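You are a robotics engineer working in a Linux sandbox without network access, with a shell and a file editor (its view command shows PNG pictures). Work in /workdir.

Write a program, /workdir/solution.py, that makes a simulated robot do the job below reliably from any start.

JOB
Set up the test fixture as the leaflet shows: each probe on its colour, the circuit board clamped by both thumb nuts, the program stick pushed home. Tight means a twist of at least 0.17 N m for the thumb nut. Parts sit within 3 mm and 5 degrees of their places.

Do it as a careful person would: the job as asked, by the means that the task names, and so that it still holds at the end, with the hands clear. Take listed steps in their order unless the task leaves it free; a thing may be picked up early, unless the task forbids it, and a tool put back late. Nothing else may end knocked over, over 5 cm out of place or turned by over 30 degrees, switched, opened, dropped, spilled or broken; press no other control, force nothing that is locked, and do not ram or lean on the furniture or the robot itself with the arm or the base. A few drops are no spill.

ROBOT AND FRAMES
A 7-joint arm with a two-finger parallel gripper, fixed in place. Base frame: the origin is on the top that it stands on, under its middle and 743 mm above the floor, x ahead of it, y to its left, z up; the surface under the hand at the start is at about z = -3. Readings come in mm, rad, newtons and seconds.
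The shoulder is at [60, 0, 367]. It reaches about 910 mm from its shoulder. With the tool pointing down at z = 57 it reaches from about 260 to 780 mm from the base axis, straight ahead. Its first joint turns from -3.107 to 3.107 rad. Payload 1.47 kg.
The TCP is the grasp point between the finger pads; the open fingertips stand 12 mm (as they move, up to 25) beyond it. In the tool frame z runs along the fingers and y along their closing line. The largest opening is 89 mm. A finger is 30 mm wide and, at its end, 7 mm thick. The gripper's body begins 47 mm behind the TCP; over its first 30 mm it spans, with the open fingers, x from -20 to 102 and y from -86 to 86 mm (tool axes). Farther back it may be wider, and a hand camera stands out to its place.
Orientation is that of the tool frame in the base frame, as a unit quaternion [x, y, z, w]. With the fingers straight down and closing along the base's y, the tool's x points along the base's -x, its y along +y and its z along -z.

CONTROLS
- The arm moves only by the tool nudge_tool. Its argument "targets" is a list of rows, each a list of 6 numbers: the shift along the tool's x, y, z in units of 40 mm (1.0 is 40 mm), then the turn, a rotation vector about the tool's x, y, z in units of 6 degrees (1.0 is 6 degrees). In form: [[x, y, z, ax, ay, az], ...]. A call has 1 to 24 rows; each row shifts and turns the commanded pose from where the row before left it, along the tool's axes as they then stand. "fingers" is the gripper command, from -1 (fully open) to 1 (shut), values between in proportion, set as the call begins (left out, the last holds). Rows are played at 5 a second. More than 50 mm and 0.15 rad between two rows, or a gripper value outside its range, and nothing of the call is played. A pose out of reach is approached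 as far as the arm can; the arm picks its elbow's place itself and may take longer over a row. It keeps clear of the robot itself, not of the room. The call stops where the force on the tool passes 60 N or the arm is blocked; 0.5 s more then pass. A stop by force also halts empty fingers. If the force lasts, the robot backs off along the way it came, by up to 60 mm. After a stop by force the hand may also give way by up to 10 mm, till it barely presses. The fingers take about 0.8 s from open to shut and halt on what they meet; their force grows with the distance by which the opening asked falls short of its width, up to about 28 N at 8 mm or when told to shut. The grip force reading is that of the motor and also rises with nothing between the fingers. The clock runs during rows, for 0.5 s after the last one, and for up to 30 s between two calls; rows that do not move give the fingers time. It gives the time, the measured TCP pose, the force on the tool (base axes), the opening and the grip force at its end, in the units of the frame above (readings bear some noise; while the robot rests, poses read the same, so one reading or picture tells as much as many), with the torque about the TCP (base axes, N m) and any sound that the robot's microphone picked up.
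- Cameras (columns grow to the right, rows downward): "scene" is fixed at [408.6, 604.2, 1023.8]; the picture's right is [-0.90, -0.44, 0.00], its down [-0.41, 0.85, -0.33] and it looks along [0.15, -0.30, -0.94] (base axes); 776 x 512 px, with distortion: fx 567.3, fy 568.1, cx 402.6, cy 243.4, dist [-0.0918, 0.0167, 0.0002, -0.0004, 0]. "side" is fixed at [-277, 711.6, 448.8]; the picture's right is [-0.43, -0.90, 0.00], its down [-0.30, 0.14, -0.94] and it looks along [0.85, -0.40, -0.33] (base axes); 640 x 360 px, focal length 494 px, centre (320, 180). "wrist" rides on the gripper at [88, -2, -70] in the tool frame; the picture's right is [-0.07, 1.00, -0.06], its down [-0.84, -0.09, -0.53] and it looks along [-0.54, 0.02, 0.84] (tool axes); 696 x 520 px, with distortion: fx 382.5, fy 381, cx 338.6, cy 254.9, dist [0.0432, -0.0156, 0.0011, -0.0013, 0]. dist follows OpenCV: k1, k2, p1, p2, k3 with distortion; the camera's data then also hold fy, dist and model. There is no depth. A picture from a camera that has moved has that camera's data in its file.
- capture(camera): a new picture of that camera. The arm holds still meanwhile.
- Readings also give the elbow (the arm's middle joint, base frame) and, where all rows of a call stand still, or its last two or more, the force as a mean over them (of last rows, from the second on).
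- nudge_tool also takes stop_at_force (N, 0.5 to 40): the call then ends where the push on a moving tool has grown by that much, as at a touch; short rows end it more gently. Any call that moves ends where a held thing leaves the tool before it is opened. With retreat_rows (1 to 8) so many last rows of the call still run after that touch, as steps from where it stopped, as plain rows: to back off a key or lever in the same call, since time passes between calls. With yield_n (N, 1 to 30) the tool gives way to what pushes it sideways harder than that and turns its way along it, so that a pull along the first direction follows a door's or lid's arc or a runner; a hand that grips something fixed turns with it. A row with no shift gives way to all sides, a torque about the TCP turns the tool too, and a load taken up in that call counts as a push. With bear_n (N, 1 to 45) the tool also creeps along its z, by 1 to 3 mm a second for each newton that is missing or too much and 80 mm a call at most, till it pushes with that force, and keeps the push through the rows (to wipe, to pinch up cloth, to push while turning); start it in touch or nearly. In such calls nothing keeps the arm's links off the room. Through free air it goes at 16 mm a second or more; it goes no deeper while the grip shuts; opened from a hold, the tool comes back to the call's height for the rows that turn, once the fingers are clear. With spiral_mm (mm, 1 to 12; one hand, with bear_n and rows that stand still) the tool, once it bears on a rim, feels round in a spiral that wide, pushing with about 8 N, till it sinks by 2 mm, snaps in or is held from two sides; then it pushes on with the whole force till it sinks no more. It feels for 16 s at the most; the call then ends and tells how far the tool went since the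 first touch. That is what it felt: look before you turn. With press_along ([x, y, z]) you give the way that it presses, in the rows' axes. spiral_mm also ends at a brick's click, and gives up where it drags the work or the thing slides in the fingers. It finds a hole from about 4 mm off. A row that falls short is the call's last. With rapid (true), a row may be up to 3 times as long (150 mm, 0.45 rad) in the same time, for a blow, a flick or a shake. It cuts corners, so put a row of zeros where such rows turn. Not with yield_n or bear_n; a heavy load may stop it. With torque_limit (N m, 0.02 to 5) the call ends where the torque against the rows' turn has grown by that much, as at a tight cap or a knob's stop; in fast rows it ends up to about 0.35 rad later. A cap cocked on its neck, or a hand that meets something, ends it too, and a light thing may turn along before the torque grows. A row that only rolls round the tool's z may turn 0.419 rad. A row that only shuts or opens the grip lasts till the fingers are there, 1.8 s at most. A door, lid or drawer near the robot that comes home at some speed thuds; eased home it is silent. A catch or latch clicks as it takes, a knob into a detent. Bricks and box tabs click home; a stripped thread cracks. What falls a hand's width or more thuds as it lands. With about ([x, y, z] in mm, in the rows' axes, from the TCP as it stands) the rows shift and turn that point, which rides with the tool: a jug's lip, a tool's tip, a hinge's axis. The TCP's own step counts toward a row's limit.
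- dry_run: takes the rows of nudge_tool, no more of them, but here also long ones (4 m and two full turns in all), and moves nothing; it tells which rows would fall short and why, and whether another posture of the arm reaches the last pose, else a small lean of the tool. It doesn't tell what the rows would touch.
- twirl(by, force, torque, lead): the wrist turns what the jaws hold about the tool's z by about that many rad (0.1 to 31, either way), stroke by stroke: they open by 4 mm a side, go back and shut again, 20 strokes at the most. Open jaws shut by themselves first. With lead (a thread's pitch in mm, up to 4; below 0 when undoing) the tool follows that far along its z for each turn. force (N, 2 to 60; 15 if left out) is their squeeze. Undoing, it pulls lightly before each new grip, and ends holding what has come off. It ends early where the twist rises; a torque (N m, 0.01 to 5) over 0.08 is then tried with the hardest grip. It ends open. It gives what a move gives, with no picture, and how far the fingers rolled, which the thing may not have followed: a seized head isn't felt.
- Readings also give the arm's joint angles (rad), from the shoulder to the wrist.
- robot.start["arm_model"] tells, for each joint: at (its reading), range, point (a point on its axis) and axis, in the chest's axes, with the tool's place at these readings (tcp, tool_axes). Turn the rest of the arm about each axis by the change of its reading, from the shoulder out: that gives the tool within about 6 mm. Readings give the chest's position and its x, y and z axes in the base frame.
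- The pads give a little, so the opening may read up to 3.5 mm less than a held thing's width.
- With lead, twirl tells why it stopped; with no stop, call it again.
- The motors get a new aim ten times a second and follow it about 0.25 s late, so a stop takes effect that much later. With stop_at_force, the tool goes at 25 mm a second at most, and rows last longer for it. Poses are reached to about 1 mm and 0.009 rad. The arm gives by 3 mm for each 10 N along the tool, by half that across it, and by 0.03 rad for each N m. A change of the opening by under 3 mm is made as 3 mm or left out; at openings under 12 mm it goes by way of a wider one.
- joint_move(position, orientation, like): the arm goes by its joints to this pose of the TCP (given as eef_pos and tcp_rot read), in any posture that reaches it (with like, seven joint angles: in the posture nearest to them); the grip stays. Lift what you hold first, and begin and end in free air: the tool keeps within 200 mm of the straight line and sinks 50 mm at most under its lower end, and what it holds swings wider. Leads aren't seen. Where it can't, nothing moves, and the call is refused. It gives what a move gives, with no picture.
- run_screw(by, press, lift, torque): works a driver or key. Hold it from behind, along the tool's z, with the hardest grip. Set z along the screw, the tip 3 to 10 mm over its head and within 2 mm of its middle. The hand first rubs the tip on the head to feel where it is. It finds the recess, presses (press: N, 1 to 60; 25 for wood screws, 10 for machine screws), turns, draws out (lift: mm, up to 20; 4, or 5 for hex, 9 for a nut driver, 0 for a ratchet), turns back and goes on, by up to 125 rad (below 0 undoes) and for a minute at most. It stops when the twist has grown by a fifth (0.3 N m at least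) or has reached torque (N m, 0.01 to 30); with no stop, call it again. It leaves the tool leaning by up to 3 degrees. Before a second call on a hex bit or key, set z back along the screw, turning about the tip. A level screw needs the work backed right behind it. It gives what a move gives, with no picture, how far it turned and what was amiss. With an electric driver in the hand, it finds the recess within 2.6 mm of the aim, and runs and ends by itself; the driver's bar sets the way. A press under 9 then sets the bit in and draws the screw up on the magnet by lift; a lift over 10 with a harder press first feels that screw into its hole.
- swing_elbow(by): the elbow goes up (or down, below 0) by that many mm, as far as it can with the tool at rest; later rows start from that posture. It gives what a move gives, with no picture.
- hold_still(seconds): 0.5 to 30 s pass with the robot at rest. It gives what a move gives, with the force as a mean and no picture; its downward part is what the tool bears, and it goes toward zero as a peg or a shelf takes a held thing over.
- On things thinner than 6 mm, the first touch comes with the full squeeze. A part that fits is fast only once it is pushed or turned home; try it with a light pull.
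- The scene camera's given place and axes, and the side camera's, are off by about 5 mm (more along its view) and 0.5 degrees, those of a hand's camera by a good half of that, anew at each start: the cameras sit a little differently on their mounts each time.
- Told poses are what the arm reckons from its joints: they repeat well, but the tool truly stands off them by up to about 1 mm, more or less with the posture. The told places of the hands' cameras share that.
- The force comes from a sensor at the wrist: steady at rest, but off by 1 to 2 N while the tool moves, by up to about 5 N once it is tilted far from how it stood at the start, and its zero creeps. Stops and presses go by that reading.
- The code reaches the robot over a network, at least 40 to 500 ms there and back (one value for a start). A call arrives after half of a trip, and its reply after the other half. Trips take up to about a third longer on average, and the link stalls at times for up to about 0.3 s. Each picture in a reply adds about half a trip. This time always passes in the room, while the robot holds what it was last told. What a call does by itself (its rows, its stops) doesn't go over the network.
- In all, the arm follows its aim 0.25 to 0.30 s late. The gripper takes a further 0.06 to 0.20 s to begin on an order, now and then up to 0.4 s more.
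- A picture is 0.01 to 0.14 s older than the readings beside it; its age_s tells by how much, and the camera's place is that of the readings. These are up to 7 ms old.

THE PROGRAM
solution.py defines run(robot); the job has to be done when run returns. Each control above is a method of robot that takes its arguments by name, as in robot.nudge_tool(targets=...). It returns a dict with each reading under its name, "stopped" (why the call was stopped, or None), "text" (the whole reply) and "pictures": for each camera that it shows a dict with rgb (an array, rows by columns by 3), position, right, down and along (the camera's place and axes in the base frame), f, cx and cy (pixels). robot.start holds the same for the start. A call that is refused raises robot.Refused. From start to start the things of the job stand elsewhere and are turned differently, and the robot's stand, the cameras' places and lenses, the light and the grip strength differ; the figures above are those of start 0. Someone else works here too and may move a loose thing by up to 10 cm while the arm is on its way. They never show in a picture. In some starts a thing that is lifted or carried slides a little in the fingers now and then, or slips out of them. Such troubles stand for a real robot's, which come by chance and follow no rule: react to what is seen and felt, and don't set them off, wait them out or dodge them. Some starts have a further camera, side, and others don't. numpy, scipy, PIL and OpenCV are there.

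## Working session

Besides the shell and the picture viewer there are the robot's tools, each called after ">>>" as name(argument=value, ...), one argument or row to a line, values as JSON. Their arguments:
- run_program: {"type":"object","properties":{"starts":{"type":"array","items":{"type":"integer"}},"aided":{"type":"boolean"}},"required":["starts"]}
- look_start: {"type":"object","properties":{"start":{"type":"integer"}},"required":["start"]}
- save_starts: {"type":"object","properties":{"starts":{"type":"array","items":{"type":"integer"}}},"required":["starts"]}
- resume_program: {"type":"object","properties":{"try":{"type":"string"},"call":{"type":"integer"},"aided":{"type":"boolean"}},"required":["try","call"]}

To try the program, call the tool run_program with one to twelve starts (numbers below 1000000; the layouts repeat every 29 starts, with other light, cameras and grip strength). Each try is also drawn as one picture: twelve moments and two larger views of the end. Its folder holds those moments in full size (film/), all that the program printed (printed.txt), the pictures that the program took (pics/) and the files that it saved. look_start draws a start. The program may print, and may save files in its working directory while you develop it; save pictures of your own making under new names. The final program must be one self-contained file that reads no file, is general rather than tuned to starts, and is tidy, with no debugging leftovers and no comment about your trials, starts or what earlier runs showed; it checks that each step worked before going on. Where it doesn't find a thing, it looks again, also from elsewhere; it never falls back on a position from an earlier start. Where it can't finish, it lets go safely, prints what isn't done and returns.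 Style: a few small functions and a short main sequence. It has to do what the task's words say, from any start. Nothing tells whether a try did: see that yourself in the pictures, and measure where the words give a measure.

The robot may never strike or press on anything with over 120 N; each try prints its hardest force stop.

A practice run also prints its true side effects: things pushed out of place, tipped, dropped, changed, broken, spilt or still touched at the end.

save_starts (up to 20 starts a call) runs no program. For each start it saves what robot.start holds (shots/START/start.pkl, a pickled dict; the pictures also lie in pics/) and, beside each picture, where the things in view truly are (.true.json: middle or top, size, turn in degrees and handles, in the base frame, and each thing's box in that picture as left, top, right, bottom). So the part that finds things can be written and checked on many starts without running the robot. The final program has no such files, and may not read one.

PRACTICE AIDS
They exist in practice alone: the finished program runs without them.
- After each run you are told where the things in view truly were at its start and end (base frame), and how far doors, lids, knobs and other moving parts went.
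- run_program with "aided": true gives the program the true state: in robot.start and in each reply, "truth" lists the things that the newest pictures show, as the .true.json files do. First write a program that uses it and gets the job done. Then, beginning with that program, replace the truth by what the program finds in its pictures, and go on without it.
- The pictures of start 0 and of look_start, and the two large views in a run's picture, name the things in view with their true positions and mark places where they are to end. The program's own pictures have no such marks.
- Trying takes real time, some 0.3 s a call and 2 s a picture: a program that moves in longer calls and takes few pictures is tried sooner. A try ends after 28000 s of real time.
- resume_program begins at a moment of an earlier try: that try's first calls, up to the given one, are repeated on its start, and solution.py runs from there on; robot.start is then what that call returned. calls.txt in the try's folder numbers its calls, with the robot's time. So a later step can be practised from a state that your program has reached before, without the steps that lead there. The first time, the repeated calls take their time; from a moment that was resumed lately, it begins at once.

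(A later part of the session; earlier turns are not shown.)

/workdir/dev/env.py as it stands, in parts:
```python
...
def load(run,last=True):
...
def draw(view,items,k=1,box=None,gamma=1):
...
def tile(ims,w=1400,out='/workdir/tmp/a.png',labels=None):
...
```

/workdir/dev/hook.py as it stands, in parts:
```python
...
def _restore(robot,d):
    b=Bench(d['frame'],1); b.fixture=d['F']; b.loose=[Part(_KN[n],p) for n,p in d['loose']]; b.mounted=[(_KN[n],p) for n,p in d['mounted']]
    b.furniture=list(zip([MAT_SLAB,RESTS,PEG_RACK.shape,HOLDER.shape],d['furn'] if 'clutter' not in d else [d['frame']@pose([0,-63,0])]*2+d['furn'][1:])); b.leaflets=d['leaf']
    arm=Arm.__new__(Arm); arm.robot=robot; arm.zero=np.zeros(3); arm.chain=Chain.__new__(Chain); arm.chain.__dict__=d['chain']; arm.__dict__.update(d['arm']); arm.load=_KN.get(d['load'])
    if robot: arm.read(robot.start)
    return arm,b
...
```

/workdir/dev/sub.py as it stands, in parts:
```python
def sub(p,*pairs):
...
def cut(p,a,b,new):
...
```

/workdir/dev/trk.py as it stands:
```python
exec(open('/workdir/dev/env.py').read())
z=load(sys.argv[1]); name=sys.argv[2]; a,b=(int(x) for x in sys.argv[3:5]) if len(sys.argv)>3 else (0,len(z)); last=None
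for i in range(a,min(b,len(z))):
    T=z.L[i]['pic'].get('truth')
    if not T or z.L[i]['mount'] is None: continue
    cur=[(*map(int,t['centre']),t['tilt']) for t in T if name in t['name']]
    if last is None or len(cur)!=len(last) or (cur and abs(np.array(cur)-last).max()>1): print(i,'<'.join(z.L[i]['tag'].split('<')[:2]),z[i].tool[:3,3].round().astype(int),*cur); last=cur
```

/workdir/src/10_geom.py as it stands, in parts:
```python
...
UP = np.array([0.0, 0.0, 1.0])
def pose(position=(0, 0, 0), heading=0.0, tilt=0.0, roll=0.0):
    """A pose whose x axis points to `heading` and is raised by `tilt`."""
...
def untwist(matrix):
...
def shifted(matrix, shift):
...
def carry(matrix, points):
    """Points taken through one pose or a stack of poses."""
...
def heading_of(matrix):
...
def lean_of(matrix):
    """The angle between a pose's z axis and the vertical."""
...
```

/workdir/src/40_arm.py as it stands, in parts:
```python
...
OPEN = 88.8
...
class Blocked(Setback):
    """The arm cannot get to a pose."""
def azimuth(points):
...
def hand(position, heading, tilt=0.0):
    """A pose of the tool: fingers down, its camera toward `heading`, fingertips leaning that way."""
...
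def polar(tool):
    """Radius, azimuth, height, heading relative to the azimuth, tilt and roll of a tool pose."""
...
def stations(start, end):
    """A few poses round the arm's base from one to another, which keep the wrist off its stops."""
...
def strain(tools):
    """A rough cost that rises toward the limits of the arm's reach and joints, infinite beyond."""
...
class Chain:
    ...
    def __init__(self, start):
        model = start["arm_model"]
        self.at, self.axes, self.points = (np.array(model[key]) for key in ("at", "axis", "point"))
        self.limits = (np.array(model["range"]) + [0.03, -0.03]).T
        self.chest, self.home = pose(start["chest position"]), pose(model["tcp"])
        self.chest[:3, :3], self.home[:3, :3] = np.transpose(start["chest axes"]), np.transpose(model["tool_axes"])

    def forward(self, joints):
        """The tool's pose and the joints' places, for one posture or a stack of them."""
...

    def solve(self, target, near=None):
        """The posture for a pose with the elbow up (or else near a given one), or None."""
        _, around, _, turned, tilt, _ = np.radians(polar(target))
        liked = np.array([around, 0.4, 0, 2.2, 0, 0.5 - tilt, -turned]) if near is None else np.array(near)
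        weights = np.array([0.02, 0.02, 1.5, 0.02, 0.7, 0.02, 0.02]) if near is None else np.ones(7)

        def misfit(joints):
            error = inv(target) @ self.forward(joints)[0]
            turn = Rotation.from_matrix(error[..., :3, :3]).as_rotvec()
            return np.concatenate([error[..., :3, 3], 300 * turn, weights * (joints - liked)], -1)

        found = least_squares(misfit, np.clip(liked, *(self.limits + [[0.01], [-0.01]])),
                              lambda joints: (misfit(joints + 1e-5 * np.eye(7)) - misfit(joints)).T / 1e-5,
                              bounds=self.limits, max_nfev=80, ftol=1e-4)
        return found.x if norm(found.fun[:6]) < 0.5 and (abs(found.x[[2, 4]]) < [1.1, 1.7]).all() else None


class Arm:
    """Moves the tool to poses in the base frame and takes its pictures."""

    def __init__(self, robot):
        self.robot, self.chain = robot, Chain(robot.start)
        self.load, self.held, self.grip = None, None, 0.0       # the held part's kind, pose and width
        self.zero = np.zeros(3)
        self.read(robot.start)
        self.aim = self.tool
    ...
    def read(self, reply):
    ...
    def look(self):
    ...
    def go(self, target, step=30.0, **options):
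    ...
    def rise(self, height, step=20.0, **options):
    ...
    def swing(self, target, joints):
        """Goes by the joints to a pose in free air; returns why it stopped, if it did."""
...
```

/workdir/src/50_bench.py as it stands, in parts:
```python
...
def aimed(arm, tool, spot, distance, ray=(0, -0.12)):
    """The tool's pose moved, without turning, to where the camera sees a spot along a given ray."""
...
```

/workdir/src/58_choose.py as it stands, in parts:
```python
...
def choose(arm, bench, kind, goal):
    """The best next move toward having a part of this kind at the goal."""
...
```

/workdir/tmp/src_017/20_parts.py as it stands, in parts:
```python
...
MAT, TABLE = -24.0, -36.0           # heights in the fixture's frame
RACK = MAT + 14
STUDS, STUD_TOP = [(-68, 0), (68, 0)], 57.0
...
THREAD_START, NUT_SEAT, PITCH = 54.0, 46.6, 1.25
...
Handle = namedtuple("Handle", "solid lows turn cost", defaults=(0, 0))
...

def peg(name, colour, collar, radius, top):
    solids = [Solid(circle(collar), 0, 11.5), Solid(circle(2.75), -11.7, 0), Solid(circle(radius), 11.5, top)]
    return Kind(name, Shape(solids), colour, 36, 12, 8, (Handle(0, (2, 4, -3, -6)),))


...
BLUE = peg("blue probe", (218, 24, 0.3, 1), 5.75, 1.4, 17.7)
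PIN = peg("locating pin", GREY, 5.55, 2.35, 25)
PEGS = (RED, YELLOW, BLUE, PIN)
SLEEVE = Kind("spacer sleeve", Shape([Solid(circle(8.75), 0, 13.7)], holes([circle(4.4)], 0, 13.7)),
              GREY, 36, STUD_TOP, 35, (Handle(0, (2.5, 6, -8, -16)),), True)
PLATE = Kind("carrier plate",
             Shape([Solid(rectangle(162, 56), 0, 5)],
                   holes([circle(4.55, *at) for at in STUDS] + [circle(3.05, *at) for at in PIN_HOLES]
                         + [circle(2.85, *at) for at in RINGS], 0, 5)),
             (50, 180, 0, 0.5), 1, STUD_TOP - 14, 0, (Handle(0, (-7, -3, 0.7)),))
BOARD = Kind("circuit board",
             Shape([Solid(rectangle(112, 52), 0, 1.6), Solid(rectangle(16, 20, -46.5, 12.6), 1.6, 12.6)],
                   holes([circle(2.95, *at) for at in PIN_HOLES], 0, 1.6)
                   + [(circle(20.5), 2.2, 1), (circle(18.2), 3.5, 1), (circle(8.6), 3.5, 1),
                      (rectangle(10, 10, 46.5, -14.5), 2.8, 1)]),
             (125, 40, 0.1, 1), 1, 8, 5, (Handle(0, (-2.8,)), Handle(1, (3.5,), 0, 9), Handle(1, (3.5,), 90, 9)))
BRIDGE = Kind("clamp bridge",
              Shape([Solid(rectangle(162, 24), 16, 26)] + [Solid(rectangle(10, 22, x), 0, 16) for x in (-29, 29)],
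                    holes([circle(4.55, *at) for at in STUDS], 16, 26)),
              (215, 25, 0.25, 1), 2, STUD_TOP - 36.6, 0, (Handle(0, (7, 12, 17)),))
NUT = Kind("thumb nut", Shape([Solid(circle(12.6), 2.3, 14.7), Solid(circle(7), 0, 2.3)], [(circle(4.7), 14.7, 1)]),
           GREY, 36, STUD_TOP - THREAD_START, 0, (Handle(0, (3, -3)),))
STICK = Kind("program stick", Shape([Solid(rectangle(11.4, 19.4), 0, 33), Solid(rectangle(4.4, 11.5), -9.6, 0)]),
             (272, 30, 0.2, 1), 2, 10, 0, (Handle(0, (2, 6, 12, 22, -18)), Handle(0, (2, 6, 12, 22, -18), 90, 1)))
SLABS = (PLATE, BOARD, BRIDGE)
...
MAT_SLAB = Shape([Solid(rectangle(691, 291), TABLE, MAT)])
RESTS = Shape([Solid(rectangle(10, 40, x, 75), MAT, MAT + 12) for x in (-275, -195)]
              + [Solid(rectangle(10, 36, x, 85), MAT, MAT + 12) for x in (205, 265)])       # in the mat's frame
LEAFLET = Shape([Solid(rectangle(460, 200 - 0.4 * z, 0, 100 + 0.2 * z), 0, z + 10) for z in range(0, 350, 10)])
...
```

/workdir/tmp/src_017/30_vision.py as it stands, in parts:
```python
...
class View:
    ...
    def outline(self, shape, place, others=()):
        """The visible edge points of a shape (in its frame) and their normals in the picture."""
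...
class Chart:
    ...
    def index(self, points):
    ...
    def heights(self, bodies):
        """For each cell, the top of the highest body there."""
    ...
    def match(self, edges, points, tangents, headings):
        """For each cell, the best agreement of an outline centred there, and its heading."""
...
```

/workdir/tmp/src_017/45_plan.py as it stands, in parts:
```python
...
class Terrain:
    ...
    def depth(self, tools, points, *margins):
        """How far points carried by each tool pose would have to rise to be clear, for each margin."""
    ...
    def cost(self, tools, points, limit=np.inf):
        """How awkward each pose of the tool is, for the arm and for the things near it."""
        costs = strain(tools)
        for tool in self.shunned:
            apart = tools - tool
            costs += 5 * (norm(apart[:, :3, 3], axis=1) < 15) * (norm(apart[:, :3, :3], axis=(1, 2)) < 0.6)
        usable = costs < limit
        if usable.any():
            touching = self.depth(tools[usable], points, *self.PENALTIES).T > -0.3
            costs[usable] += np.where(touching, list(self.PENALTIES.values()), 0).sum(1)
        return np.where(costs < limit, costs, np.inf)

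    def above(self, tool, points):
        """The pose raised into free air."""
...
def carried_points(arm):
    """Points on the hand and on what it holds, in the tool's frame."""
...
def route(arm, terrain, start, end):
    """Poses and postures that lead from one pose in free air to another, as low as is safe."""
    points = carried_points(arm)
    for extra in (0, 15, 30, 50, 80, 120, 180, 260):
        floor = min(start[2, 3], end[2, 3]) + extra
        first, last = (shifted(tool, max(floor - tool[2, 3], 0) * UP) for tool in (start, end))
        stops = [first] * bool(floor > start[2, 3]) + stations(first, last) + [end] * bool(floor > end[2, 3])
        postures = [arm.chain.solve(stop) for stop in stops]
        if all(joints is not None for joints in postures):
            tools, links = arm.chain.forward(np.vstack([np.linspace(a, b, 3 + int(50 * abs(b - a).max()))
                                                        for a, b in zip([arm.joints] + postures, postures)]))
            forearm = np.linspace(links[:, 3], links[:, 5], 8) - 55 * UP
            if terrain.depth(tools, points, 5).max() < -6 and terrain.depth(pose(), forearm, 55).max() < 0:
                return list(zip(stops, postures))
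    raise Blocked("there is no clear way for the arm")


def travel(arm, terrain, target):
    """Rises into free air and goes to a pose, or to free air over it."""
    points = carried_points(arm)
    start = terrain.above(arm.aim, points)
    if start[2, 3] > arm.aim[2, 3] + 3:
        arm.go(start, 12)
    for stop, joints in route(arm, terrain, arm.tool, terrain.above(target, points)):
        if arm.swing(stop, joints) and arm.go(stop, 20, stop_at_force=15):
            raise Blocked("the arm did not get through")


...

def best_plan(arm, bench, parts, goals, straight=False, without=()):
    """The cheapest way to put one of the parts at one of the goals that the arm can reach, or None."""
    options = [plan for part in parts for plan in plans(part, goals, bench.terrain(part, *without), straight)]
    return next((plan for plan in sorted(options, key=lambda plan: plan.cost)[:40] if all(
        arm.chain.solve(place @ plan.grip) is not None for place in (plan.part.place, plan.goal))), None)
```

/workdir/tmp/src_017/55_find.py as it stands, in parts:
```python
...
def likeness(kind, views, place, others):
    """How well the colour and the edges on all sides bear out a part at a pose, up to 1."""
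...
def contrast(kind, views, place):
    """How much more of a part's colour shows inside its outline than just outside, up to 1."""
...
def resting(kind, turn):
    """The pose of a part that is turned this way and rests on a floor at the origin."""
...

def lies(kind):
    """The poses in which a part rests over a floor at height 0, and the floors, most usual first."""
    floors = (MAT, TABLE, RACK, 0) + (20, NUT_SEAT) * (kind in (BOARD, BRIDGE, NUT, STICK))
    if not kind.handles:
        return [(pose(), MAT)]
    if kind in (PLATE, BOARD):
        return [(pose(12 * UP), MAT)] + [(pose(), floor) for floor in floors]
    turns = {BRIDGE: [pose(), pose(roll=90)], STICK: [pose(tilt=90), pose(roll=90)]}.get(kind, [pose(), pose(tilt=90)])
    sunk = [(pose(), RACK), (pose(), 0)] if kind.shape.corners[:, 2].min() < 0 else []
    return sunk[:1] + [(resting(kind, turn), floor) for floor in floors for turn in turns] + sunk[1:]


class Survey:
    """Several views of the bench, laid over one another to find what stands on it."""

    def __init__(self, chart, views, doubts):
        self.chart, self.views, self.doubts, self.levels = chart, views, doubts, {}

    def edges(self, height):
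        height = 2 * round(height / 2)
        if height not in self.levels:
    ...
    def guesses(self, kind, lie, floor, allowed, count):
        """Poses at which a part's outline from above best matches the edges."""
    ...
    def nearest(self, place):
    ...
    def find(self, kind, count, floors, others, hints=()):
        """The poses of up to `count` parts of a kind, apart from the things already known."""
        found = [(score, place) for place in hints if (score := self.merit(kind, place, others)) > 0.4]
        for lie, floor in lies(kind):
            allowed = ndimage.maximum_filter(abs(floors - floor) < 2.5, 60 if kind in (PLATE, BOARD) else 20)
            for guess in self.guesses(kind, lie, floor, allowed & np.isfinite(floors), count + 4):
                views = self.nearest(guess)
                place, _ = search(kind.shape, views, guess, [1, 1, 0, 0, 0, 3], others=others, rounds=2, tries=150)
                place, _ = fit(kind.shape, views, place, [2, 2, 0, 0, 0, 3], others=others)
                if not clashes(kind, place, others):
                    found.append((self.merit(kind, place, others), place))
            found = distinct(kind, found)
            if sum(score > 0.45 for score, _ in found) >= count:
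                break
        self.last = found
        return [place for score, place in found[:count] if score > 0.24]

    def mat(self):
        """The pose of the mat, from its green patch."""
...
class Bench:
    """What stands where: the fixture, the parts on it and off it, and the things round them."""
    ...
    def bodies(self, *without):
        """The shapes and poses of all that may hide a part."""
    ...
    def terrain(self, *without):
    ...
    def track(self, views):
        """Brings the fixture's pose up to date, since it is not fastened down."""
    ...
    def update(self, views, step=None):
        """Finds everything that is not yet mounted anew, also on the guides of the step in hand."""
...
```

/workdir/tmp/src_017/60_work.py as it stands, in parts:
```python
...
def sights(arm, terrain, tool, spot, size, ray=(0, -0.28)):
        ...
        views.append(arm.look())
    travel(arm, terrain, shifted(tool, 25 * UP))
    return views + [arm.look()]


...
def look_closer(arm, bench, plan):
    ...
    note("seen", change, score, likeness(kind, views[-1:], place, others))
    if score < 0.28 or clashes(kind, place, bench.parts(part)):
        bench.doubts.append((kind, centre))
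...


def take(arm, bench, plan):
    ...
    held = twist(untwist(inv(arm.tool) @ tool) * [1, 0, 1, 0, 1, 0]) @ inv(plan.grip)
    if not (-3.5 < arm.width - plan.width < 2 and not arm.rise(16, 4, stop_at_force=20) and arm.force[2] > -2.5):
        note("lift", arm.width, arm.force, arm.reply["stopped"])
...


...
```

```bash
cd /workdir && python dev/lg.py 017_start33 017_start8 017_start26 017_start22 | cut -c1-420 | uniq | awk '!s[substr($0,index($0,"]"))]++'
```

```text
## 017_start33
[24] == red probe 1.06 True 185.10 | press (-0.3 -0.3 9.1) (-4.2 -1.4 10.9) | spiral (-4.1 -1.2 1) | press (-3.6 -1.3 -0.8) (0.1 0.1 0.4) | inspect (2.3 1.5 -0.2 0 0 0) 0.51 | fixture (2.2 1.3 0 -0.9) 0.65
[60] == locating pin 7.42 True 530.10 | place 33.06 8.00
[66] == locating pin 6.91 True 586.70 | fixture (7.4 -2.8 0.5 0.6) 0.68
[72] == spacer sleeve 1.75 True 649.60 | press (0 0.4 45.8) (-3.1 -1.1 11.1) | spiral (-1 -0.9 -1.1)
[102] == thumb nut 0.47 True 982.20 | twirl 19.20 | nut (0.5 0 0) 0.38 | twirl 14.38
[110] == thumb nut 0.50 True 1198.70 | twirl 19.20 | twirl 14.38 | twirl 1.87T | twirl 0.65T | twirl 0.02T
[121] == program stick 10.24 True 1495.90 | seen (-2.4 -0.5 -0.9 -0.6 2.4 2.8) 0.68 0.71 | grip 20.40 (-6.1 -1.5 11.6) | press (0.4 0.5 8.7) (-1.5 -0.3 18.2) | spiral (-0.6 -1.5 3.1) | press (-0.4 -1.3 0.1) (-0.6 -0.2 10) | inspect (3.7 -0.6 1.1 -0.1 0 4.4) 0.56 | home (-0.4 0 1.7) (-7.3 -1.5 47.3)
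## 017_start8
[60] == locating pin 4.56 True 446.20 | seen (2.6 -1.3 1 0 0 0) 0.47 0.47 | hold (0.1 -0.2 0.2) (-0.3 0.3 0) 0.34 (0 -0.1 0.8) (0.6 2.5 -0.2) 0.42 | spiral (0.9 -0.3 2.6) | press (1.1 -0.4 2.5) (-1.5 0.5 12.8) | spiral (2.5 -0.1 2.3) | press (2.4 -0.2 1.8) (-4 -0.8 12.3)
[65] == spacer sleeve 1.72 True 558.20 | spiral (-1.6 -0.7 1.1) | press (-1.6 -0.8 0.1) (0.2 0.1 0.3)
[71] == spacer sleeve 1.75 True 622.40 | press (0.8 -0.1 46.3) (-2.8 -0.7 10.2) | spiral (-3.4 4.9 2.3) | press (-3.3 4.9 0.1) (-1.2 0 2.9) | inspect (3.3 -5.4 -0.9 0 0 0) 0.53 | fixture (3.8 -3.2 -0.2 -1.9) 0.62
[77] == carrier plate 3.32 True 696.00 | hold (0.1 0.1 0.1) (0.1 -0.3 -0.1) 0.13 (0.3 -0.1 3.1) (0 0.1 0) 0.66 | press (0.3 -0.4 30.5) (-3 -0.1 10.5) | spiral (-2.4 1.4 -0.1) | press (-2.4 1.4 -0.1) (-0.5 2.7 -0.4) | inspect (2.2 -0.8 -0.2 0 0 -0.8) 0.76 | fixture (2.7 -1.4 -0.4 -0.5) 0.39
[89] == clamp bridge 0.25 True 825.80 | lift 23.70 (0.2 -0.1 -3.1) None
[91] !! the clamp bridge did not come up freely
[91] == clamp bridge 0.25 True 847.10 | lift 23.70 (0 -0.2 -2.9) None
[93] == clamp bridge 0.53 True 871.90 | lift 24.00 (0 0.1 -2.5) None
[95] !! the clamp bridge did not come up freely | refused joint_move it found no way there; nothing moved (255.4 61.1 201.7 -0.7 10.1 0.1) | swung refused: it found no way there; nothing moved (1.1 -0.7 0 3.1 0 0.6 0) (2 -0.8 -0.3 3.1 -0.6 1.3 2.7) | refused joint_move it found no way there; nothing moved (134.2 64.5 181.1 -94.4 29.5 -0.8) | swung refused: it found no way there; nothing moved (2.3 -1 -0.7 3.1 -0.8 1.
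[103] == clamp bridge 0.54 True 931.30 | lift 24.00 (-0.2 -0.2 -2.6) None
[105] == clamp bridge 0.91 True 971.80 | lift 24.00 (-0.1 0.2 -2.5) None
[107] == clamp bridge 0.62 True 994.60 | weight -2.35
[113] == thumb nut 0.49 True 1040.50 | twirl 19.20 | twirl 14.38
[121] == thumb nut 0.49 True 1245.10 | twirl 19.20 | twirl 14.38 | twirl 1.87T | twirl 0.75T | twirl 0.02T
[132] == program stick 32.70 False 1526.40 | SLIP None (486.3 180.5 43.6)
[134] !! the program stick slipped out of the fingers
[142] == program stick 8.87 True 1597.40 | refused joint_move it found no way there; nothing moved (318.7 -6.3 193.9 -0.8 20.1 0.1) | swung refused: it found no way there; nothing moved (-0.1 -0.4 0 3.1 0 0.2 0) (0 0.6 0 3.1 -0.4 -1.4 -0.3) | refused joint_move it found no way there; nothing moved (315.9 18.7 139.3 13 49.9 -0.2) | swung refused: it found no way there; nothing moved (1.2 -1.2 -2.1 3 -2.9 0.5 1.1) (0 1
[143] !! there is no clear way for the arm
[143] == program stick 8.87 True 1626.60
[143] == program stick 8.87 True 1628.30
[143] !! there is no clear way for the arm | refused joint_move it found no way there; nothing moved (316.9 18.7 131.4 13 49.8 0) | swung refused: it found no way there; nothing moved (1.1 -1.4 -2.2 3 -2.8 0.5 0.8) (0 0.6 0 3.1 -0.4 -1.4 -0.3)
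[151] == program stick 8.85 True 1670.30 | refused joint_move it found no way there; nothing moved (294.2 -1 197.9 -0.3 14.8 0.1) | swung refused: it found no way there; nothing moved (0 -0.6 0 3.1 0 0.4 0) (0 0.7 0 3.1 -0.4 -1.4 -0.3) | refused joint_move it found no way there; nothing moved (316.1 19 139.6 11.8 50.2 -0.2) | swung refused: it found no way there; nothing moved (1.2 -1.3 -2.1 3 -2.9 0.5 1.1) (0 1.1 0 
[152] == program stick 8.85 True 1696.40
[152] == program stick 8.85 True 1698.10
[152] !! there is no clear way for the arm | refused joint_move it found no way there; nothing moved (255.2 61.2 201.4 -0.6 10.1 0.1) | swung refused: it found no way there; nothing moved (1.1 -0.7 0 3.1 0 0.6 0) (2 -0.8 -0.3 3.1 -0.6 1.3 2.7) | refused joint_move it found no way there; nothing moved (132.7 64.4 181.3 -95.6 29.6 -0.5) | swung refused: it found no way there; nothing moved (2.3 -1 -0.6 3.1 -0.8 1.5 2.9
[160] == program stick 8.84 True 1742.10 | refused joint_move it found no way there; nothing moved (259 7.9 197.8 -0.5 14.9 0.1) | swung refused: it found no way there; nothing moved (0.5 -0.8 -0.6 3.1 -0.7 0.6 0.4) (0.1 1 0 2.9 -0.4 -1.6 -0.3) | refused joint_move it found no way there; nothing moved (316.8 19 75.2 11.5 50 0) | swung refused: it found no way there; nothing moved (1.2 -1.5 -2.4 2.8 -3 0.6 0.9) (0 1.1
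[161] == program stick 8.84 True 1764.70
[161] == program stick 8.84 True 1766.40
[161] !! there is no clear way for the arm | refused joint_move it found no way there; nothing moved (316.2 19.1 123.2 11.9 49.9 -0.1) | swung refused: it found no way there; nothing moved (1.1 -1.4 -2.3 3 -2.8 0.6 0.8) (0.2 0.6 -0.2 3.1 -0.4 -1.4 -0.2)
[169] == program stick 8.85 True 1805.00 | refused joint_move it found no way there; nothing moved (318.3 -6.4 193.1 -0.2 19.9 -0.1) | swung refused: it found no way there; nothing moved (-0.1 -0.4 0 3 0 0.2 0) (0 0.7 0 3.1 -0.4 -1.4 -0.3) | refused joint_move it found no way there; nothing moved (317 19 140.9 12 50.2 -0.1) | swung refused: it found no way there; nothing moved (1.2 -1.2 -2 3 -2.9 0.5 1.2) (0 1.1 0 2.
[170] == program stick 8.85 True 1832.00
[170] == program stick 8.85 True 1834.00
[170] !! there is no clear way for the arm | refused joint_move it found no way there; nothing moved (316.1 19 131.4 11.9 49.8 0.1) | swung refused: it found no way there; nothing moved (1.1 -1.4 -2.2 3 -2.8 0.6 0.8) (0 0.6 0 3.1 -0.4 -1.4 -0.3)
[178] == program stick 8.84 True 1874.00 | refused joint_move it found no way there; nothing moved (294.6 -0.9 198.3 -0.4 15.2 0) | swung refused: it found no way there; nothing moved (0 -0.6 0 3.1 0 0.4 0) (0 0.7 0 3.1 -0.4 -1.4 -0.3) | refused joint_move it found no way there; nothing moved (316.4 19 139.6 11.7 50 0) | swung refused: it found no way there; nothing moved (1.2 -1.3 -2.1 3 -2.8 0.5 1.1) (0 1.1 0 2.9 -
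## 017_start26
[63] == locating pin 8.07 True 428.60 | seen (0.5 0.2 0.6 0 0 0) 0.39 0.42 | fixture (0.1 -1.6 -0.5 1.1) 0.62 | inspect (-1.9 0.8 1.3 0 0 0) 0.41
[78] == spacer sleeve 17.11 True 580.50
[81] == spacer sleeve 17.83 True 624.60
[83] !! there is no clear way for the arm | hold (-0.2 -0.1 -0.1) (0 0.2 0) 0.55 (0.4 -0.3 -0.1) (-0.2 4.8 0) 0.62
[84] == spacer sleeve 17.85 True 665.20
[95] == spacer sleeve 1.72 True 740.60 | seen (-0.2 -1.5 0 0 0 0) 0.23 0.15
[97] !! the spacer sleeve is not where it was seen
[105] == spacer sleeve 17.03 True 807.80
[108] == spacer sleeve 17.86 True 866.40
[110] !! there is no clear way for the arm | hold (0 -0.1 -0.1) (0 0.1 0) 0.54 (2.7 0.7 -1.8) (-0.1 -4.5 0.1) 0.63
[111] == spacer sleeve 17.86 True 911.20
[113] !! there is no clear way for the arm | hold (0.1 -0.1 0.1) (0 -0.3 0) 0.55 (3 -0.1 -1.8) (0 -5 0.1) 0.63
[122] == spacer sleeve 17.13 True 990.00
[124] !! there is no clear way for the arm | hold (0 0 0) (0 -0.3 0) 0.57 (2.7 0.5 -2) (0 -4.7 -0.2) 0.67
[125] == spacer sleeve 17.88 True 1045.30
[128] == spacer sleeve 17.17 True 1094.80
[139] == spacer sleeve 17.14 True 1171.50
[142] == spacer sleeve 17.17 True 1231.80
[144] !! there is no clear way for the arm | hold (0.1 0 0) (0 -0.2 0) 0.47 (2.3 -1.5 -1.1) (0.7 -4.9 1.5) 0.64
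## 017_start22
[57] == locating pin 4.93 True 365.40 | seen (-0.1 0 -1.7 0 0 0) 0.43 0.36
[69] == spacer sleeve 1.76 True 462.10 | press (0 0.8 45.3) (-2.8 -1.2 10.6) | spiral (-2.1 0.8 -1.5) | press (-2.1 0.8 -1.5) (2.3 0.5 1.5)
[75] == spacer sleeve 23.06 False 534.80 | hold (-0.4 -0.2 -0.2) (0 0.3 0) 0.47 (-0.3 -0.3 -1.2) (0 -1.8 -0.3) 0.67
[78] == spacer sleeve 15.94 True 580.10 | seen (0.5 0.1 2.4 -0.3 0 0) 0.69 0.80
[81] == spacer sleeve 15.25 True 625.90 | seen (-0.7 0.3 -0.9 0.1 -2.9 -1.5) 0.38 0.00
[83] !! the spacer sleeve has been moved
[91] == spacer sleeve 1.95 True 681.10 | seen (1.5 -1 1.2 0 0 0) 0.29 0.23 | lift 14.00 (-0.2 0.1 0.1) None
[93] !! the spacer sleeve did not come up freely
[93] == spacer sleeve 2.72 True 723.40 | seen (2 -0.3 0.1 2.9 -13.4 0.2) 0.37 0.39
[95] !! the spacer sleeve lies otherwise than planned for
[95] == spacer sleeve 3.95 True 733.90 | seen (1.4 -2 -0.3 4.8 -6 -1.2) 0.35 0.33
[97] !! the hand met something on its way down
[105] == spacer sleeve 2.69 True 777.10 | seen (2.4 1.7 3.5 -7 -19.2 0.3) 0.34 0.39
[107] == spacer sleeve 3.70 True 814.10 | seen (-0.3 -0.5 -1.6 0 0 0) 0.23 0.21
[117] == spacer sleeve 19.15 True 850.20
[120] == spacer sleeve 19.18 True 908.00
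[123] == spacer sleeve 19.20 True 957.10
[125] !! there is no clear way for the arm | fixture (0.2 3.2 -0.1 1.7) 0.62
[134] == spacer sleeve 17.74 True 1035.60
[137] == spacer sleeve 17.75 True 1090.50
[140] == spacer sleeve 17.76 True 1131.00
```

```bash
cd /workdir && cat > dev/st.py <<'E'
exec(open('/workdir/dev/env.py').read())
_h=open('/workdir/dev/hook.py').read(); exec(_h[_h.index('_KN='):_h.index('_S=[]')])
def state(run,i=-1):
    d=pickle.load(open(f'/workdir/runs/{run}/states.pkl','rb'))[i]; arm,b=_restore(None,d); arm.tool=arm.aim; arm.width=OPEN; arm.joints=arm.chain.solve(arm.aim); return arm,b
E
cat > tmp/t.py <<'E'
exec(open('/workdir/dev/st.py').read())
arm,b=state('017_start26'); print(arm.chain.limits); print(arm.chain.forward(np.zeros(7))[1].T, arm.chain.forward(np.zeros(7))[0][:3])
V=load('017_start26')
for i in range(78,86): print(i,V.L[i]['tag'][:30],polar(V[i].tool),strain(V[i].tool),arm.chain.solve(V[i].tool))
p=choose(arm,b,SLEEVE,b.fixture@pose([*STUDS[1],0])); print(p.cost,p.final)
if not p.final: p.part.place=p.goal; p=choose(arm,b,SLEEVE,b.fixture@pose([*STUDS[1],0]))
A,B=p.part.place@p.grip,p.goal@p.grip
for z in (0,50,100,150):
    for T in [shifted(A,z*UP)]+stations(shifted(A,z*UP),shifted(B,z*UP)): print(z,polar(T),strain(T),arm.chain.solve(T))
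E
python tmp/t.py; python dev/trk.py 017_start22 sleeve 74 120
```

```text
[[-3.02 -1.99 -3.02 -0.02 -3.02 -1.63 -3.02]
 [ 3.02  2.03  3.02  3.13  3.02  3.08  3.02]]
[[  60.     60.     59.99  112.48   35.03   35.03  -40.98]
 [   0.08    0.08    0.09    0.03    0.08    0.08    0.09]
 [ 367.    367.    660.03  660.04 1002.6  1002.6  1099.54]] [[  -1.     -0.      0.    -41.  ]
 [   0.     -1.     -0.      0.1 ]
 [   0.     -0.      1.   1249.34]]
78 sights<look_closer<take [525.42  37.18  48.83 -96.81  55.04  -0.28] 2.41826441987034 [ 1.08  1.   -0.13  1.55 -0.77  1.24  2.53]
79 sights<look_closer<take [514.84  28.62  60.33 -88.24  55.05  -0.28] 2.6410196923978404 [ 1.26  0.96 -0.5   1.77 -0.59  0.96  2.39]
80 put_aside<free_hand<persist [516.2   28.58  46.83 -88.82  55.09  -0.23] 2.6317692310154426 [ 1.24  1.   -0.48  1.74 -0.6   0.96  2.41]
81 sights<look_closer<take [526.43  37.11  47.92 -97.36  54.97   0.02] 2.4109199813038544 [ 1.15  1.02 -0.23  1.55 -0.69  1.2   2.49]
82 sights<look_closer<take [515.4   28.58  59.93 -88.67  55.1   -0.23] 2.6349985856569123 [ 1.29  0.99 -0.54  1.77 -0.54  0.95  2.36]
83 put_aside<free_hand<persist [515.25  28.55  48.63 -87.67  55.19  -0.28] 2.6624629733303493 [ 1.28  1.01 -0.53  1.76 -0.57  0.93  2.38]
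84 sights<look_closer<take [524.79  37.11  48.13 -96.19  54.94  -0.41] 2.426404300235055 [ 1.15  1.01 -0.23  1.57 -0.7   1.18  2.49]
85 sights<look_closer<take [515.13  28.54  60.42 -87.87  54.95  -0.08] 2.651293715925077 [ 1.22  0.94 -0.45  1.78 -0.65  0.97  2.42]
20.42921140982219 False
0 [515.07  28.63  34.66 -88.63  55.    -0.  ] 2.6381016298795643 [ 1.26  1.04 -0.5   1.73 -0.57  0.93  2.4 ]
0 [468.25  24.01  40.35  -6.89  25.    -0.  ] 0.039072264283110336 [ 0.52  0.63 -0.04  2.5   0.14 -0.42  0.05]
0 [421.43  19.4   46.04  74.85  -5.    -0.  ] 0.20765543066533845 [ 0.41  0.48 -0.06  2.38 -0.18  0.31 -1.11]
0 [374.62  14.78  51.73 156.58 -35.     0.  ] 1.0077956536044645 [ 0.64  0.68 -0.06  2.78  0.5  -0.86 -2.82]
50 [515.07  28.63  84.66 -88.63  55.    -0.  ] 2.6381016298795643 [ 1.04  0.84 -0.24  1.78 -0.83  1.1   2.5 ]
50 [468.25  24.01  90.35  -6.89  25.    -0.  ] 0.039072264283110336 [ 0.56  0.44 -0.07  2.56  0.19 -0.29  0.01]
50 [421.43  19.4   96.04  74.85  -5.    -0.  ] 0.20765543066533845 [ 0.39  0.33 -0.03  2.4  -0.17  0.44 -1.13]
50 [374.62  14.78 101.73 156.58 -35.     0.  ] 1.0077956536044645 None
100 [515.07  28.63 134.66 -88.63  55.    -0.  ] 2.6381016298795643 [ 1.43  0.84 -0.69  1.85 -0.49  0.99  2.24]
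100 [468.25  24.01 140.35  -6.89  25.    -0.  ] 0.039072264283110336 [ 0.72  0.26 -0.23  2.6   0.24 -0.14 -0.03]
100 [421.43  19.4  146.04  74.85  -5.    -0.  ] 0.20765543066533845 [ 0.38  0.19 -0.01  2.4  -0.15  0.58 -1.15]
100 [374.62  14.78 151.73 156.58 -35.     0.  ] 1.0077956536044645 None
150 [515.07  28.63 184.66 -88.63  55.    -0.  ] 2.6381016298795643 [ 1.5   0.76 -0.78  1.88 -0.48  1.04  2.17]
150 [468.25  24.01 190.35  -6.89  25.    -0.  ] 0.039072264283110336 [ 0.41  0.08 -0.05  2.59 -0.47  0.05  0.53]
150 [421.43  19.4  196.04  74.85  -5.    -0.  ] 0.20765543066533845 [ 0.37  0.07 -0.    2.37 -0.12  0.73 -1.18]
150 [374.62  14.78 201.73 156.58 -35.     0.  ] 1.0077956536044645 [ 0.17 -0.23  0.02  2.8  -1.63  0.19 -1.23]
74 sights<inspect [542 149  86] (434, 40, 8, 90) (546, 148, 43, 0)
77 put_aside<fetch [477 280  52] (483, 284, 32, 90) (546, 148, 43, 0)
78 sights<look_closer [385 246  84] (482, 284, 20, 90) (546, 148, 43, 0)
80 put_aside<free_hand [470 276  52] (482, 284, 32, 90) (546, 148, 43, 0)
81 sights<look_closer [382 246  84] (482, 284, 20, 90) (546, 148, 43, 0)
82 sights<look_closer [469 277  66] (407, 242, 20, 90) (546, 148, 43, 0)
93 sights<look_closer [398 281  89] (405, 245, 20, 90) (546, 148, 43, 0)
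119 put_aside<free_hand [419 245  64] (404, 245, 43, 90) (546, 148, 43, 0)
```

```bash
cd /workdir && grep -c refused runs/01[1-7]*/log.txt; cat > dev/stats.py <<'E'
import re,glob,sys,collections,numpy as np
D=collections.defaultdict(list)
for pat in sys.argv[1:]:
  for f in glob.glob(f'/workdir/runs/{pat}/log.txt'):
    for l in open(f):
        m=re.match(r'\[\d+\] == (?:secure )?\w+ (\w+)',l)
        if m:
            for p in l.split(' | ')[1:]:
                v=[float(x) for x in re.findall(r'-?\d+\.?\d*',p)]; w=p.split()[0]
                if w in('seen','inspect'): D[w,m[1]].append(v[6])
                if w=='weight': D[w,m[1]].append(v[0])
                if w=='hold': D[w,m[1]].append(max(v[6],v[13]))
                if w=='fixture': D[w,m[1]].append(v[4])
                if w=='pull': D[w,m[1]].append(-v[3])
for k in sorted(D): x=sorted(D[k]); print(*k,len(x),x[:5],'med',round(np.median(x),2))
E
python dev/stats.py '016*' '017*'
```

```text
runs/011_start22/log.txt:0
runs/011_start4/log.txt:0
runs/012_start22/log.txt:0
runs/012_start4/log.txt:0
runs/013_start22/log.txt:0
runs/014_start22/log.txt:0
runs/015_start22/log.txt:0
runs/016_start0/log.txt:0
runs/016_start4/log.txt:0
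runs/016_start7/log.txt:0
runs/016_start9/log.txt:0
runs/017_start22/log.txt:0
runs/017_start26/log.txt:0
runs/017_start33/log.txt:0
runs/017_start8/log.txt:10
fixture board 6 [0.6, 0.63, 0.63, 0.64, 0.64] med 0.64
fixture bridge 6 [0.63, 0.64, 0.64, 0.67, 0.67] med 0.66
fixture nut 26 [0.17, 0.31, 0.61, 0.61, 0.62] med 0.64
fixture pin 19 [0.59, 0.59, 0.6, 0.6, 0.62] med 0.64
fixture plate 7 [0.39, 0.63, 0.67, 0.67, 0.69] med 0.67
fixture probe 51 [0.59, 0.62, 0.62, 0.63, 0.63] med 0.67
fixture sleeve 19 [0.54, 0.55, 0.58, 0.59, 0.59] med 0.62
fixture stick 12 [0.44, 0.46, 0.47, 0.5, 0.51] med 0.52
hold board 6 [0.57, 0.58, 0.6, 0.6, 0.6] med 0.6
hold bridge 6 [0.52, 0.67, 0.69, 0.69, 0.69] med 0.69
hold nut 16 [0.4, 0.41, 0.41, 0.42, 0.44] med 0.5
hold pin 17 [0.31, 0.38, 0.42, 0.43, 0.43] med 0.48
hold plate 6 [0.66, 0.66, 0.67, 0.7, 0.72] med 0.68
hold probe 56 [0.25, 0.27, 0.35, 0.36, 0.36] med 0.42
hold sleeve 18 [0.35, 0.37, 0.37, 0.38, 0.39] med 0.44
hold stick 6 [0.55, 0.58, 0.63, 0.63, 0.63] med 0.63
inspect board 6 [0.62, 0.64, 0.64, 0.67, 0.68] med 0.66
inspect bridge 6 [0.63, 0.67, 0.68, 0.69, 0.7] med 0.68
inspect nut 12 [0.5, 0.51, 0.52, 0.53, 0.53] med 0.54
inspect pin 16 [0.41, 0.44, 0.47, 0.53, 0.54] med 0.57
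inspect plate 6 [0.69, 0.74, 0.75, 0.75, 0.75] med 0.75
inspect probe 48 [0.46, 0.48, 0.48, 0.5, 0.5] med 0.56
inspect sleeve 13 [0.53, 0.59, 0.62, 0.63, 0.64] med 0.66
inspect stick 11 [0.0, 0.46, 0.51, 0.53, 0.55] med 0.56
pull nut 12 [6.0, 6.3, 6.4, 7.3, 7.4] med 8.05
seen board 10 [0.58, 0.58, 0.58, 0.59, 0.59] med 0.59
seen bridge 13 [0.0, 0.32, 0.64, 0.64, 0.64] med 0.69
seen nut 17 [0.1, 0.49, 0.52, 0.52, 0.55] med 0.57
seen pin 21 [0.07, 0.31, 0.37, 0.38, 0.39] med 0.47
seen plate 6 [0.79, 0.8, 0.81, 0.82, 0.82] med 0.82
seen probe 64 [0.0, 0.26, 0.28, 0.37, 0.42] med 0.58
seen sleeve 43 [0.23, 0.23, 0.29, 0.34, 0.35] med 0.69
seen stick 8 [0.49, 0.56, 0.62, 0.63, 0.68] med 0.66
weight board 2 [-0.46, -0.3] med -0.38
weight bridge 2 [-2.35, -1.07] med -1.71
weight nut 4 [-0.43, -0.28, -0.22, 0.03] med -0.25
weight pin 8 [-0.4, -0.32, -0.25, -0.24, -0.2] med -0.22
weight plate 2 [-0.79, -0.75] med -0.77
weight probe 28 [-0.55, -0.48, -0.45, -0.43, -0.38] med -0.15
weight sleeve 27 [-0.56, -0.53, -0.46, -0.44, -0.43] med -0.11
weight stick 2 [-0.31, -0.24] med -0.28
```

```bash
cd /workdir && python - <<'E'
import sys; sys.path.insert(0,'dev')
from sub import *
sub('src/40_arm.py',
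'''        self.limits = (np.array(model["range"]) + [0.03, -0.03]).T''',
'''        untwisted = np.array([9, 9, 1.1, 9, 1.7, 9, 9])
        self.limits = np.clip((np.array(model["range"]) + [0.03, -0.03]).T, -untwisted, untwisted)''')
cut('src/40_arm.py','    def solve(','class Arm','''    def solve(self, target):
        """The posture for a pose with the elbow up and the forearm untwisted, or None."""
        around = azimuth(target[:3, 3])
        local = pose(heading=-around) @ target
        liked = np.array([np.radians(around), 0.4, 0, 2.2, 0, 0.3 - 1.3 * local[0, 2], -np.radians(heading_of(local))])
        weights = np.array([0.02, 0.02, 1.5, 0.02, 0.7, 0.02, 0.02])

        def misfit(joints):
            error = inv(target) @ self.forward(joints)[0]
            turn = Rotation.from_matrix(error[..., :3, :3]).as_rotvec()
            return np.concatenate([error[..., :3, 3], 300 * turn, weights * (joints - liked)], -1)

        for bend in (0, -0.9, 0.9):
            first = np.clip(liked + bend * np.eye(7)[5], *(self.limits + [[0.01], [-0.01]]))
            found = least_squares(misfit, first, lambda at: (misfit(at + 1e-5 * np.eye(7)) - misfit(at)).T / 1e-5,
                                  bounds=self.limits, max_nfev=80, ftol=1e-4)
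            if norm(found.fun[:6]) < 0.5:
                return found.x
        return None


''')
sub('src/20_parts.py','''def peg(name, colour, collar, radius, top):''','''def peg(name, colour, collar, radius, top, *handles):''',
'(Handle(0, (2, 4, -3, -6)),))','(Handle(0, (2, 4, -3, -6)), *handles))',
'5.55, 2.35, 25)','5.55, 2.35, 25, Handle(2, (13,), 0, 1))')
E
cat > tmp/t.py <<'E'
exec(open('/workdir/dev/st.py').read())
arm,b=state('017_start26')
old={}; exec(open('/workdir/tmp/src_017/10_geom.py').read()+open('/workdir/tmp/src_017/40_arm.py').read(),old); oc=old['Chain'].__new__(old['Chain']); oc.__dict__=dict(arm.chain.__dict__)
u=np.array([9, 9, 1.1, 9, 1.7, 9, 9]); arm.chain.limits=np.clip(arm.chain.limits,-u,u)
R=np.random.default_rng(1); n=0; st=[];t0=t1=0
while n<300:
    T=hand([R.uniform(220,800),0,R.uniform(10,200)],R.uniform(-170,170),R.uniform(-45,75))
    if strain(T)>8: continue
    n+=1; t=time.time(); a=oc.solve(T); t0+=time.time()-t; t=time.time(); c=arm.chain.solve(T); t1+=time.time()-t
    st.append((a is None,c is None, c is not None and abs(c[2])>0.7, c is not None and abs(c[4])>1.3, c is not None and c[3]>3.0))
    if c is None and a is not None: print(polar(T),a)
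print(np.mean(st,0),t0/n,t1/n)
E
python tmp/t.py
```

```text
[0.11 0.01 0.02 0.06 0.05] 0.010897591908772786 0.010567485491434733
```

```bash
cd /workdir && diff -rq src tmp/src_017; grep -n "def solve" -A3 src/40_arm.py; grep -n "Handle(2" src/20_parts.py; grep -n "solve(" src/*.py | cut -c1-160
```

```text
Files src/20_parts.py and tmp/src_017/20_parts.py differ
Files src/40_arm.py and tmp/src_017/40_arm.py differ
88:    def solve(self, target):
89-        """The posture for a pose with the elbow up and the forearm untwisted, or None."""
90-        around = azimuth(target[:3, 3])
91-        local = pose(heading=-around) @ target
56:PIN = peg("locating pin", GREY, 5.55, 2.35, 25, Handle(2, (13,), 0, 1))
src/40_arm.py:88:    def solve(self, target):
src/45_plan.py:71:        postures = [arm.chain.solve(stop) for stop in stops]
src/45_plan.py:189:        arm.chain.solve(place @ plan.grip) is not None for place in (plan.part.place, plan.goal))), None)
src/50_bench.py:49:        joints = arm.chain.solve(above)
src/58_choose.py:44:            if np.isfinite(costs[index]) and arm.chain.solve(tools[index]) is not None:
```

```bash
cd /workdir && grep -o "swung [^(]*" runs/01[1-7]*/log.txt | sort | uniq -c; python - <<'E'
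import sys; sys.path.insert(0,'dev')
from sub import *
sub('src/45_plan.py',
'(norm(apart[:, :3, 3], axis=1) < 15)','(norm(apart[:, :2, 3], axis=1) < 15)',
'''free air to another, as low as is safe."""''','''free air to another, as low as is safe, or None."""''',
'''    raise Blocked("there is no clear way for the arm")

''','''    return None

''',
'''    for stop, joints in route(arm, terrain, arm.tool, terrain.above(target, points)):
        if arm.swing(stop, joints) and arm.go(stop, 20, stop_at_force=15):
            raise Blocked("the arm did not get through")
''','''    way = route(arm, terrain, arm.tool, terrain.above(target, points))
    if not way or any(arm.swing(stop, joints) for stop, joints in way):
        terrain.shunned.append(target)
        raise Blocked("there is no clear way for the arm")
''',
'''def best_plan(''','''def reachable(arm, plan):
    """Whether the arm has postures for both ends of a plan and for the way between them."""
    first, last = plan.part.place @ plan.grip, plan.goal @ plan.grip
    way = stations(shifted(first, 70 * UP), shifted(last, 70 * UP))
    return all(arm.chain.solve(tool) is not None for tool in [first, shifted(first, 50 * UP), *way, last])


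def best_plan(''',
'''[:40] if all(
        arm.chain.solve(place @ plan.grip) is not None for place in (plan.part.place, plan.goal))), None)''','[:40] if reachable(arm, plan)), None)')
cut('src/60_work.py','    points = carried_points(arm)\n    aside','    travel(arm, terrain, shifted(tool, 25 * UP))','''    points, views = carried_points(arm), []
    aside = [aimed(arm, tool, spot, distance + 0.4 * size, way)
             for way in (ray, (0.45, 0), (-0.45, 0)) for distance in (135, 160, 190, 230)]
    for at in sorted(aside, key=lambda at: (np.isinf(strain(at)), terrain.depth(at, points, 8) > -8))[:6]:
        with suppress(Blocked):
            travel(arm, terrain, at)
            views.append(arm.look())
            break
''')
sub('src/60_work.py','if score < 0.28 or clashes','if score < (0.28 if kind in PEGS else 0.38) or clashes',
'''    if not (-3.5 < arm.width - plan.width < 2 and not arm.rise(16, 4, stop_at_force=20) and arm.force[2] > -2.5):''',
'''    gripped = -3.5 < arm.width - plan.width < 2
    if not gripped or arm.rise(16, 4, stop_at_force=20) or -arm.force[2] > (5.5 if part.kind in SLABS else 2.5):''')
cut('src/55_find.py','def lies(','class Survey','''def lies(kind):
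    """The floors on which a part may rest, most usual first, each with the part's poses over it."""
    if not kind.handles:
        return [(MAT, [pose()])]
    turns = {PLATE: [pose()], BOARD: [pose()], BRIDGE: [pose(), pose(roll=90)], STICK: [pose(tilt=90), pose(roll=90)]}
    poses = [resting(kind, turn) for turn in turns.get(kind, [pose(), pose(tilt=90)])]
    sunk = [pose()] * bool(kind.shape.corners[:, 2].min() < 0)
    usual = (MAT, [pose(12 * UP)]) if kind in (PLATE, BOARD) else (RACK, sunk)
    upper = [(20, poses), (NUT_SEAT, poses)] * (kind in (BOARD, BRIDGE, NUT, STICK))
    return [usual, (MAT, poses), (TABLE, poses), (RACK, poses), (0, poses + sunk)] + upper


''')
cut('src/55_find.py','''        for lie, floor in lies(kind):''','''                views = self.nearest(guess)''','''        for floor, poses in lies(kind):
            allowed = ndimage.maximum_filter(abs(floors - floor) < 2.5, 60 if kind in (PLATE, BOARD) else 20)
            allowed &= np.isfinite(floors)
            for guess in [guess for lie in poses for guess in self.guesses(kind, lie, floor, allowed, count + 4)]:
''')
sub('dev/hook.py',"if robot: arm.read","u=np.array([9,9,1.1,9,1.7,9,9]); arm.chain.limits=np.clip(arm.chain.limits,-u,u); arm.grip=0\n    if robot: arm.read")
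E
sh dev/mk.sh
cat > dev/re.py <<'E'
# re-run Bench.update on the n-th re-survey of a run:  run state_index first_view
exec(open('/workdir/dev/st.py').read())
def truth(V,i): 
    T={}
    for k in range(i,i+8):
        for t in V.L[k]['pic'].get('truth') or []: T[t['name'],tuple(t['centre'])]=t
    return list(T.values())
def resurvey(run,si,i,show=True):
    arm,b=state(run,si); V=load(run); vs=V[i:i+8]; assert all('overlook' in v.tag for v in vs),[v.tag for v in vs]
    for v in vs: v.eye=v.told@arm.correction
    LOG={}; f=Survey.find
    def find(s,kind,*a): r=f(s,kind,*a); LOG[kind.name.split()[-1]]=[round(float(x[0]),2) for x in s.last[:a[0]+1]]; return r
    Survey.find=find; t=time.time(); b.track(vs); b.update(vs); Survey.find=f; T=truth(V,i); out=[]
    for p in b.loose:
        c=carry(p.place,(p.kind.shape.corners.max(0)+p.kind.shape.corners.min(0))/2)
        e,th=min([(norm(c-th['centre']),th) for th in T if th['name']==p.kind.name] or [(999,dict(tilt=0))],key=lambda x:x[0])
        if e>2.5 or abs(lean_of(p.place)-th['tilt'])>8: out.append((p.kind.name,round(float(e),1),round(lean_of(p.place)),th['tilt']))
    print(run,i,'t',round(time.time()-t),'bad',out,LOG); return arm,b,vs
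if __name__=='__main__':
    resurvey(sys.argv[1],int(sys.argv[2]),int(sys.argv[3]))
E
mv dev/re.py dev/resurvey.py
export OMP_NUM_THREADS=1 OPENBLAS_NUM_THREADS=1
python dev/resurvey.py 017_start22 -1 83 & python dev/resurvey.py 017_start26 -1 87; wait; python dev/resurvey.py 016_start9 7 59 & python dev/resurvey.py 017_start8 -1 134; wait
```

```text
     17 runs/017_start8/log.txt:swung refused: it found no way there; nothing moved 
unused []
unused methods []
017_start22 83 t 45 bad [] {'rack': [0.82], 'holder': [0.42, 0.29], 'plate': [0.87], 'board': [0.73], 'bridge': [0.87, 0.03], 'stick': [0.61], 'nut': [0.77, 0.76, 0.36], 'sleeve': [0.8]}
017_start26 87 t 48 bad [] {'rack': [0.77], 'holder': [0.51, 0.21], 'plate': [0.83], 'board': [0.73], 'bridge': [0.81, 0.16], 'stick': [0.71, 0.02], 'nut': [0.79, 0.69, 0.36], 'sleeve': [0.77]}
017_start8 134 t 17 bad [] {'rack': [0.8], 'holder': [0.65, 0.3], 'stick': [0.74]}
016_start9 59 t 64 bad [('locating pin', 388.0, 0, 90)] {'rack': [0.74, 0.25], 'holder': [0.64, 0.21], 'plate': [0.89], 'board': [0.81], 'bridge': [0.8, 0.38], 'stick': [0.78], 'nut': [0.8, 0.77, 0.44], 'sleeve': [0.97, 0.5], 'pin': [0.53, 0.34, 0.33]}
```

```bash
cd /workdir && cat > tmp/t.py <<'E'
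exec(open('/workdir/dev/resurvey.py').read().split("if __name__")[0])
arm,b=state('016_start9',7); V=load('016_start9'); vs=V[59:67]
for v in vs: v.eye=v.told@arm.correction
b.loose=[p for p in b.loose if p.kind is not PIN]
S=Survey(b.chart,vs,[]); m=S.mat(); b.furniture[:2]=[(MAT_SLAB,m),(RESTS,m)]
behind = b.chart.heights([(LEAFLET, place) for place in b.leaflets]) > TABLE
floors = np.where(ndimage.maximum_filter(behind, 7), np.inf, b.chart.heights(b.bodies()))
S.find(PIN,2,floors,b.bodies())
print([(carry(inv(b.fixture),t['centre']),t['tilt']) for t in truth(V,59) if 'pin' in t['name']])
ims=[];lab=[]
for sc,pl in S.last[:5]:
    print(round(sc,2),untwist(inv(b.fixture)@pl)[:3],round(lean_of(pl)),round(likeness(PIN,S.nearest(pl),pl,b.bodies()),2),round(contrast(PIN,S.nearest(pl),pl),2),[len(v.outline(PIN.shape,pl,b.bodies())[0]) for v in S.nearest(pl)])
    for v in S.nearest(pl)[:3]: ims.append(draw(v,[(PIN.shape,pl)],2,45)); lab.append(round(sc,2))
tile(ims,1100,labels=lab)
E
python tmp/t.py
```

```text
[(array([-258.98, -121.63,   -3.94]), 0), (array([ -61.49, -201.11,  -19.94]), 90)]
0.53 [-257.91 -120.49  -10.03] 0 0.53 0.0 [60, 0, 7, 0]
0.35 [-267.48   -5.56  -12.33] 0 0.27 0.39 [73, 1, 0, 0]
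0.34 [266.4    5.91 -12.33] 0 0.23 0.59 [47, 0, 0, 0]
0.34 [-74.8    0.43  11.67] 0 0.29 0.23 [16, 8, 0, 15]
0.3 [  0.73 -53.64  -0.03] 0 0.22 0.42 [37, 0, 0, 0]
```

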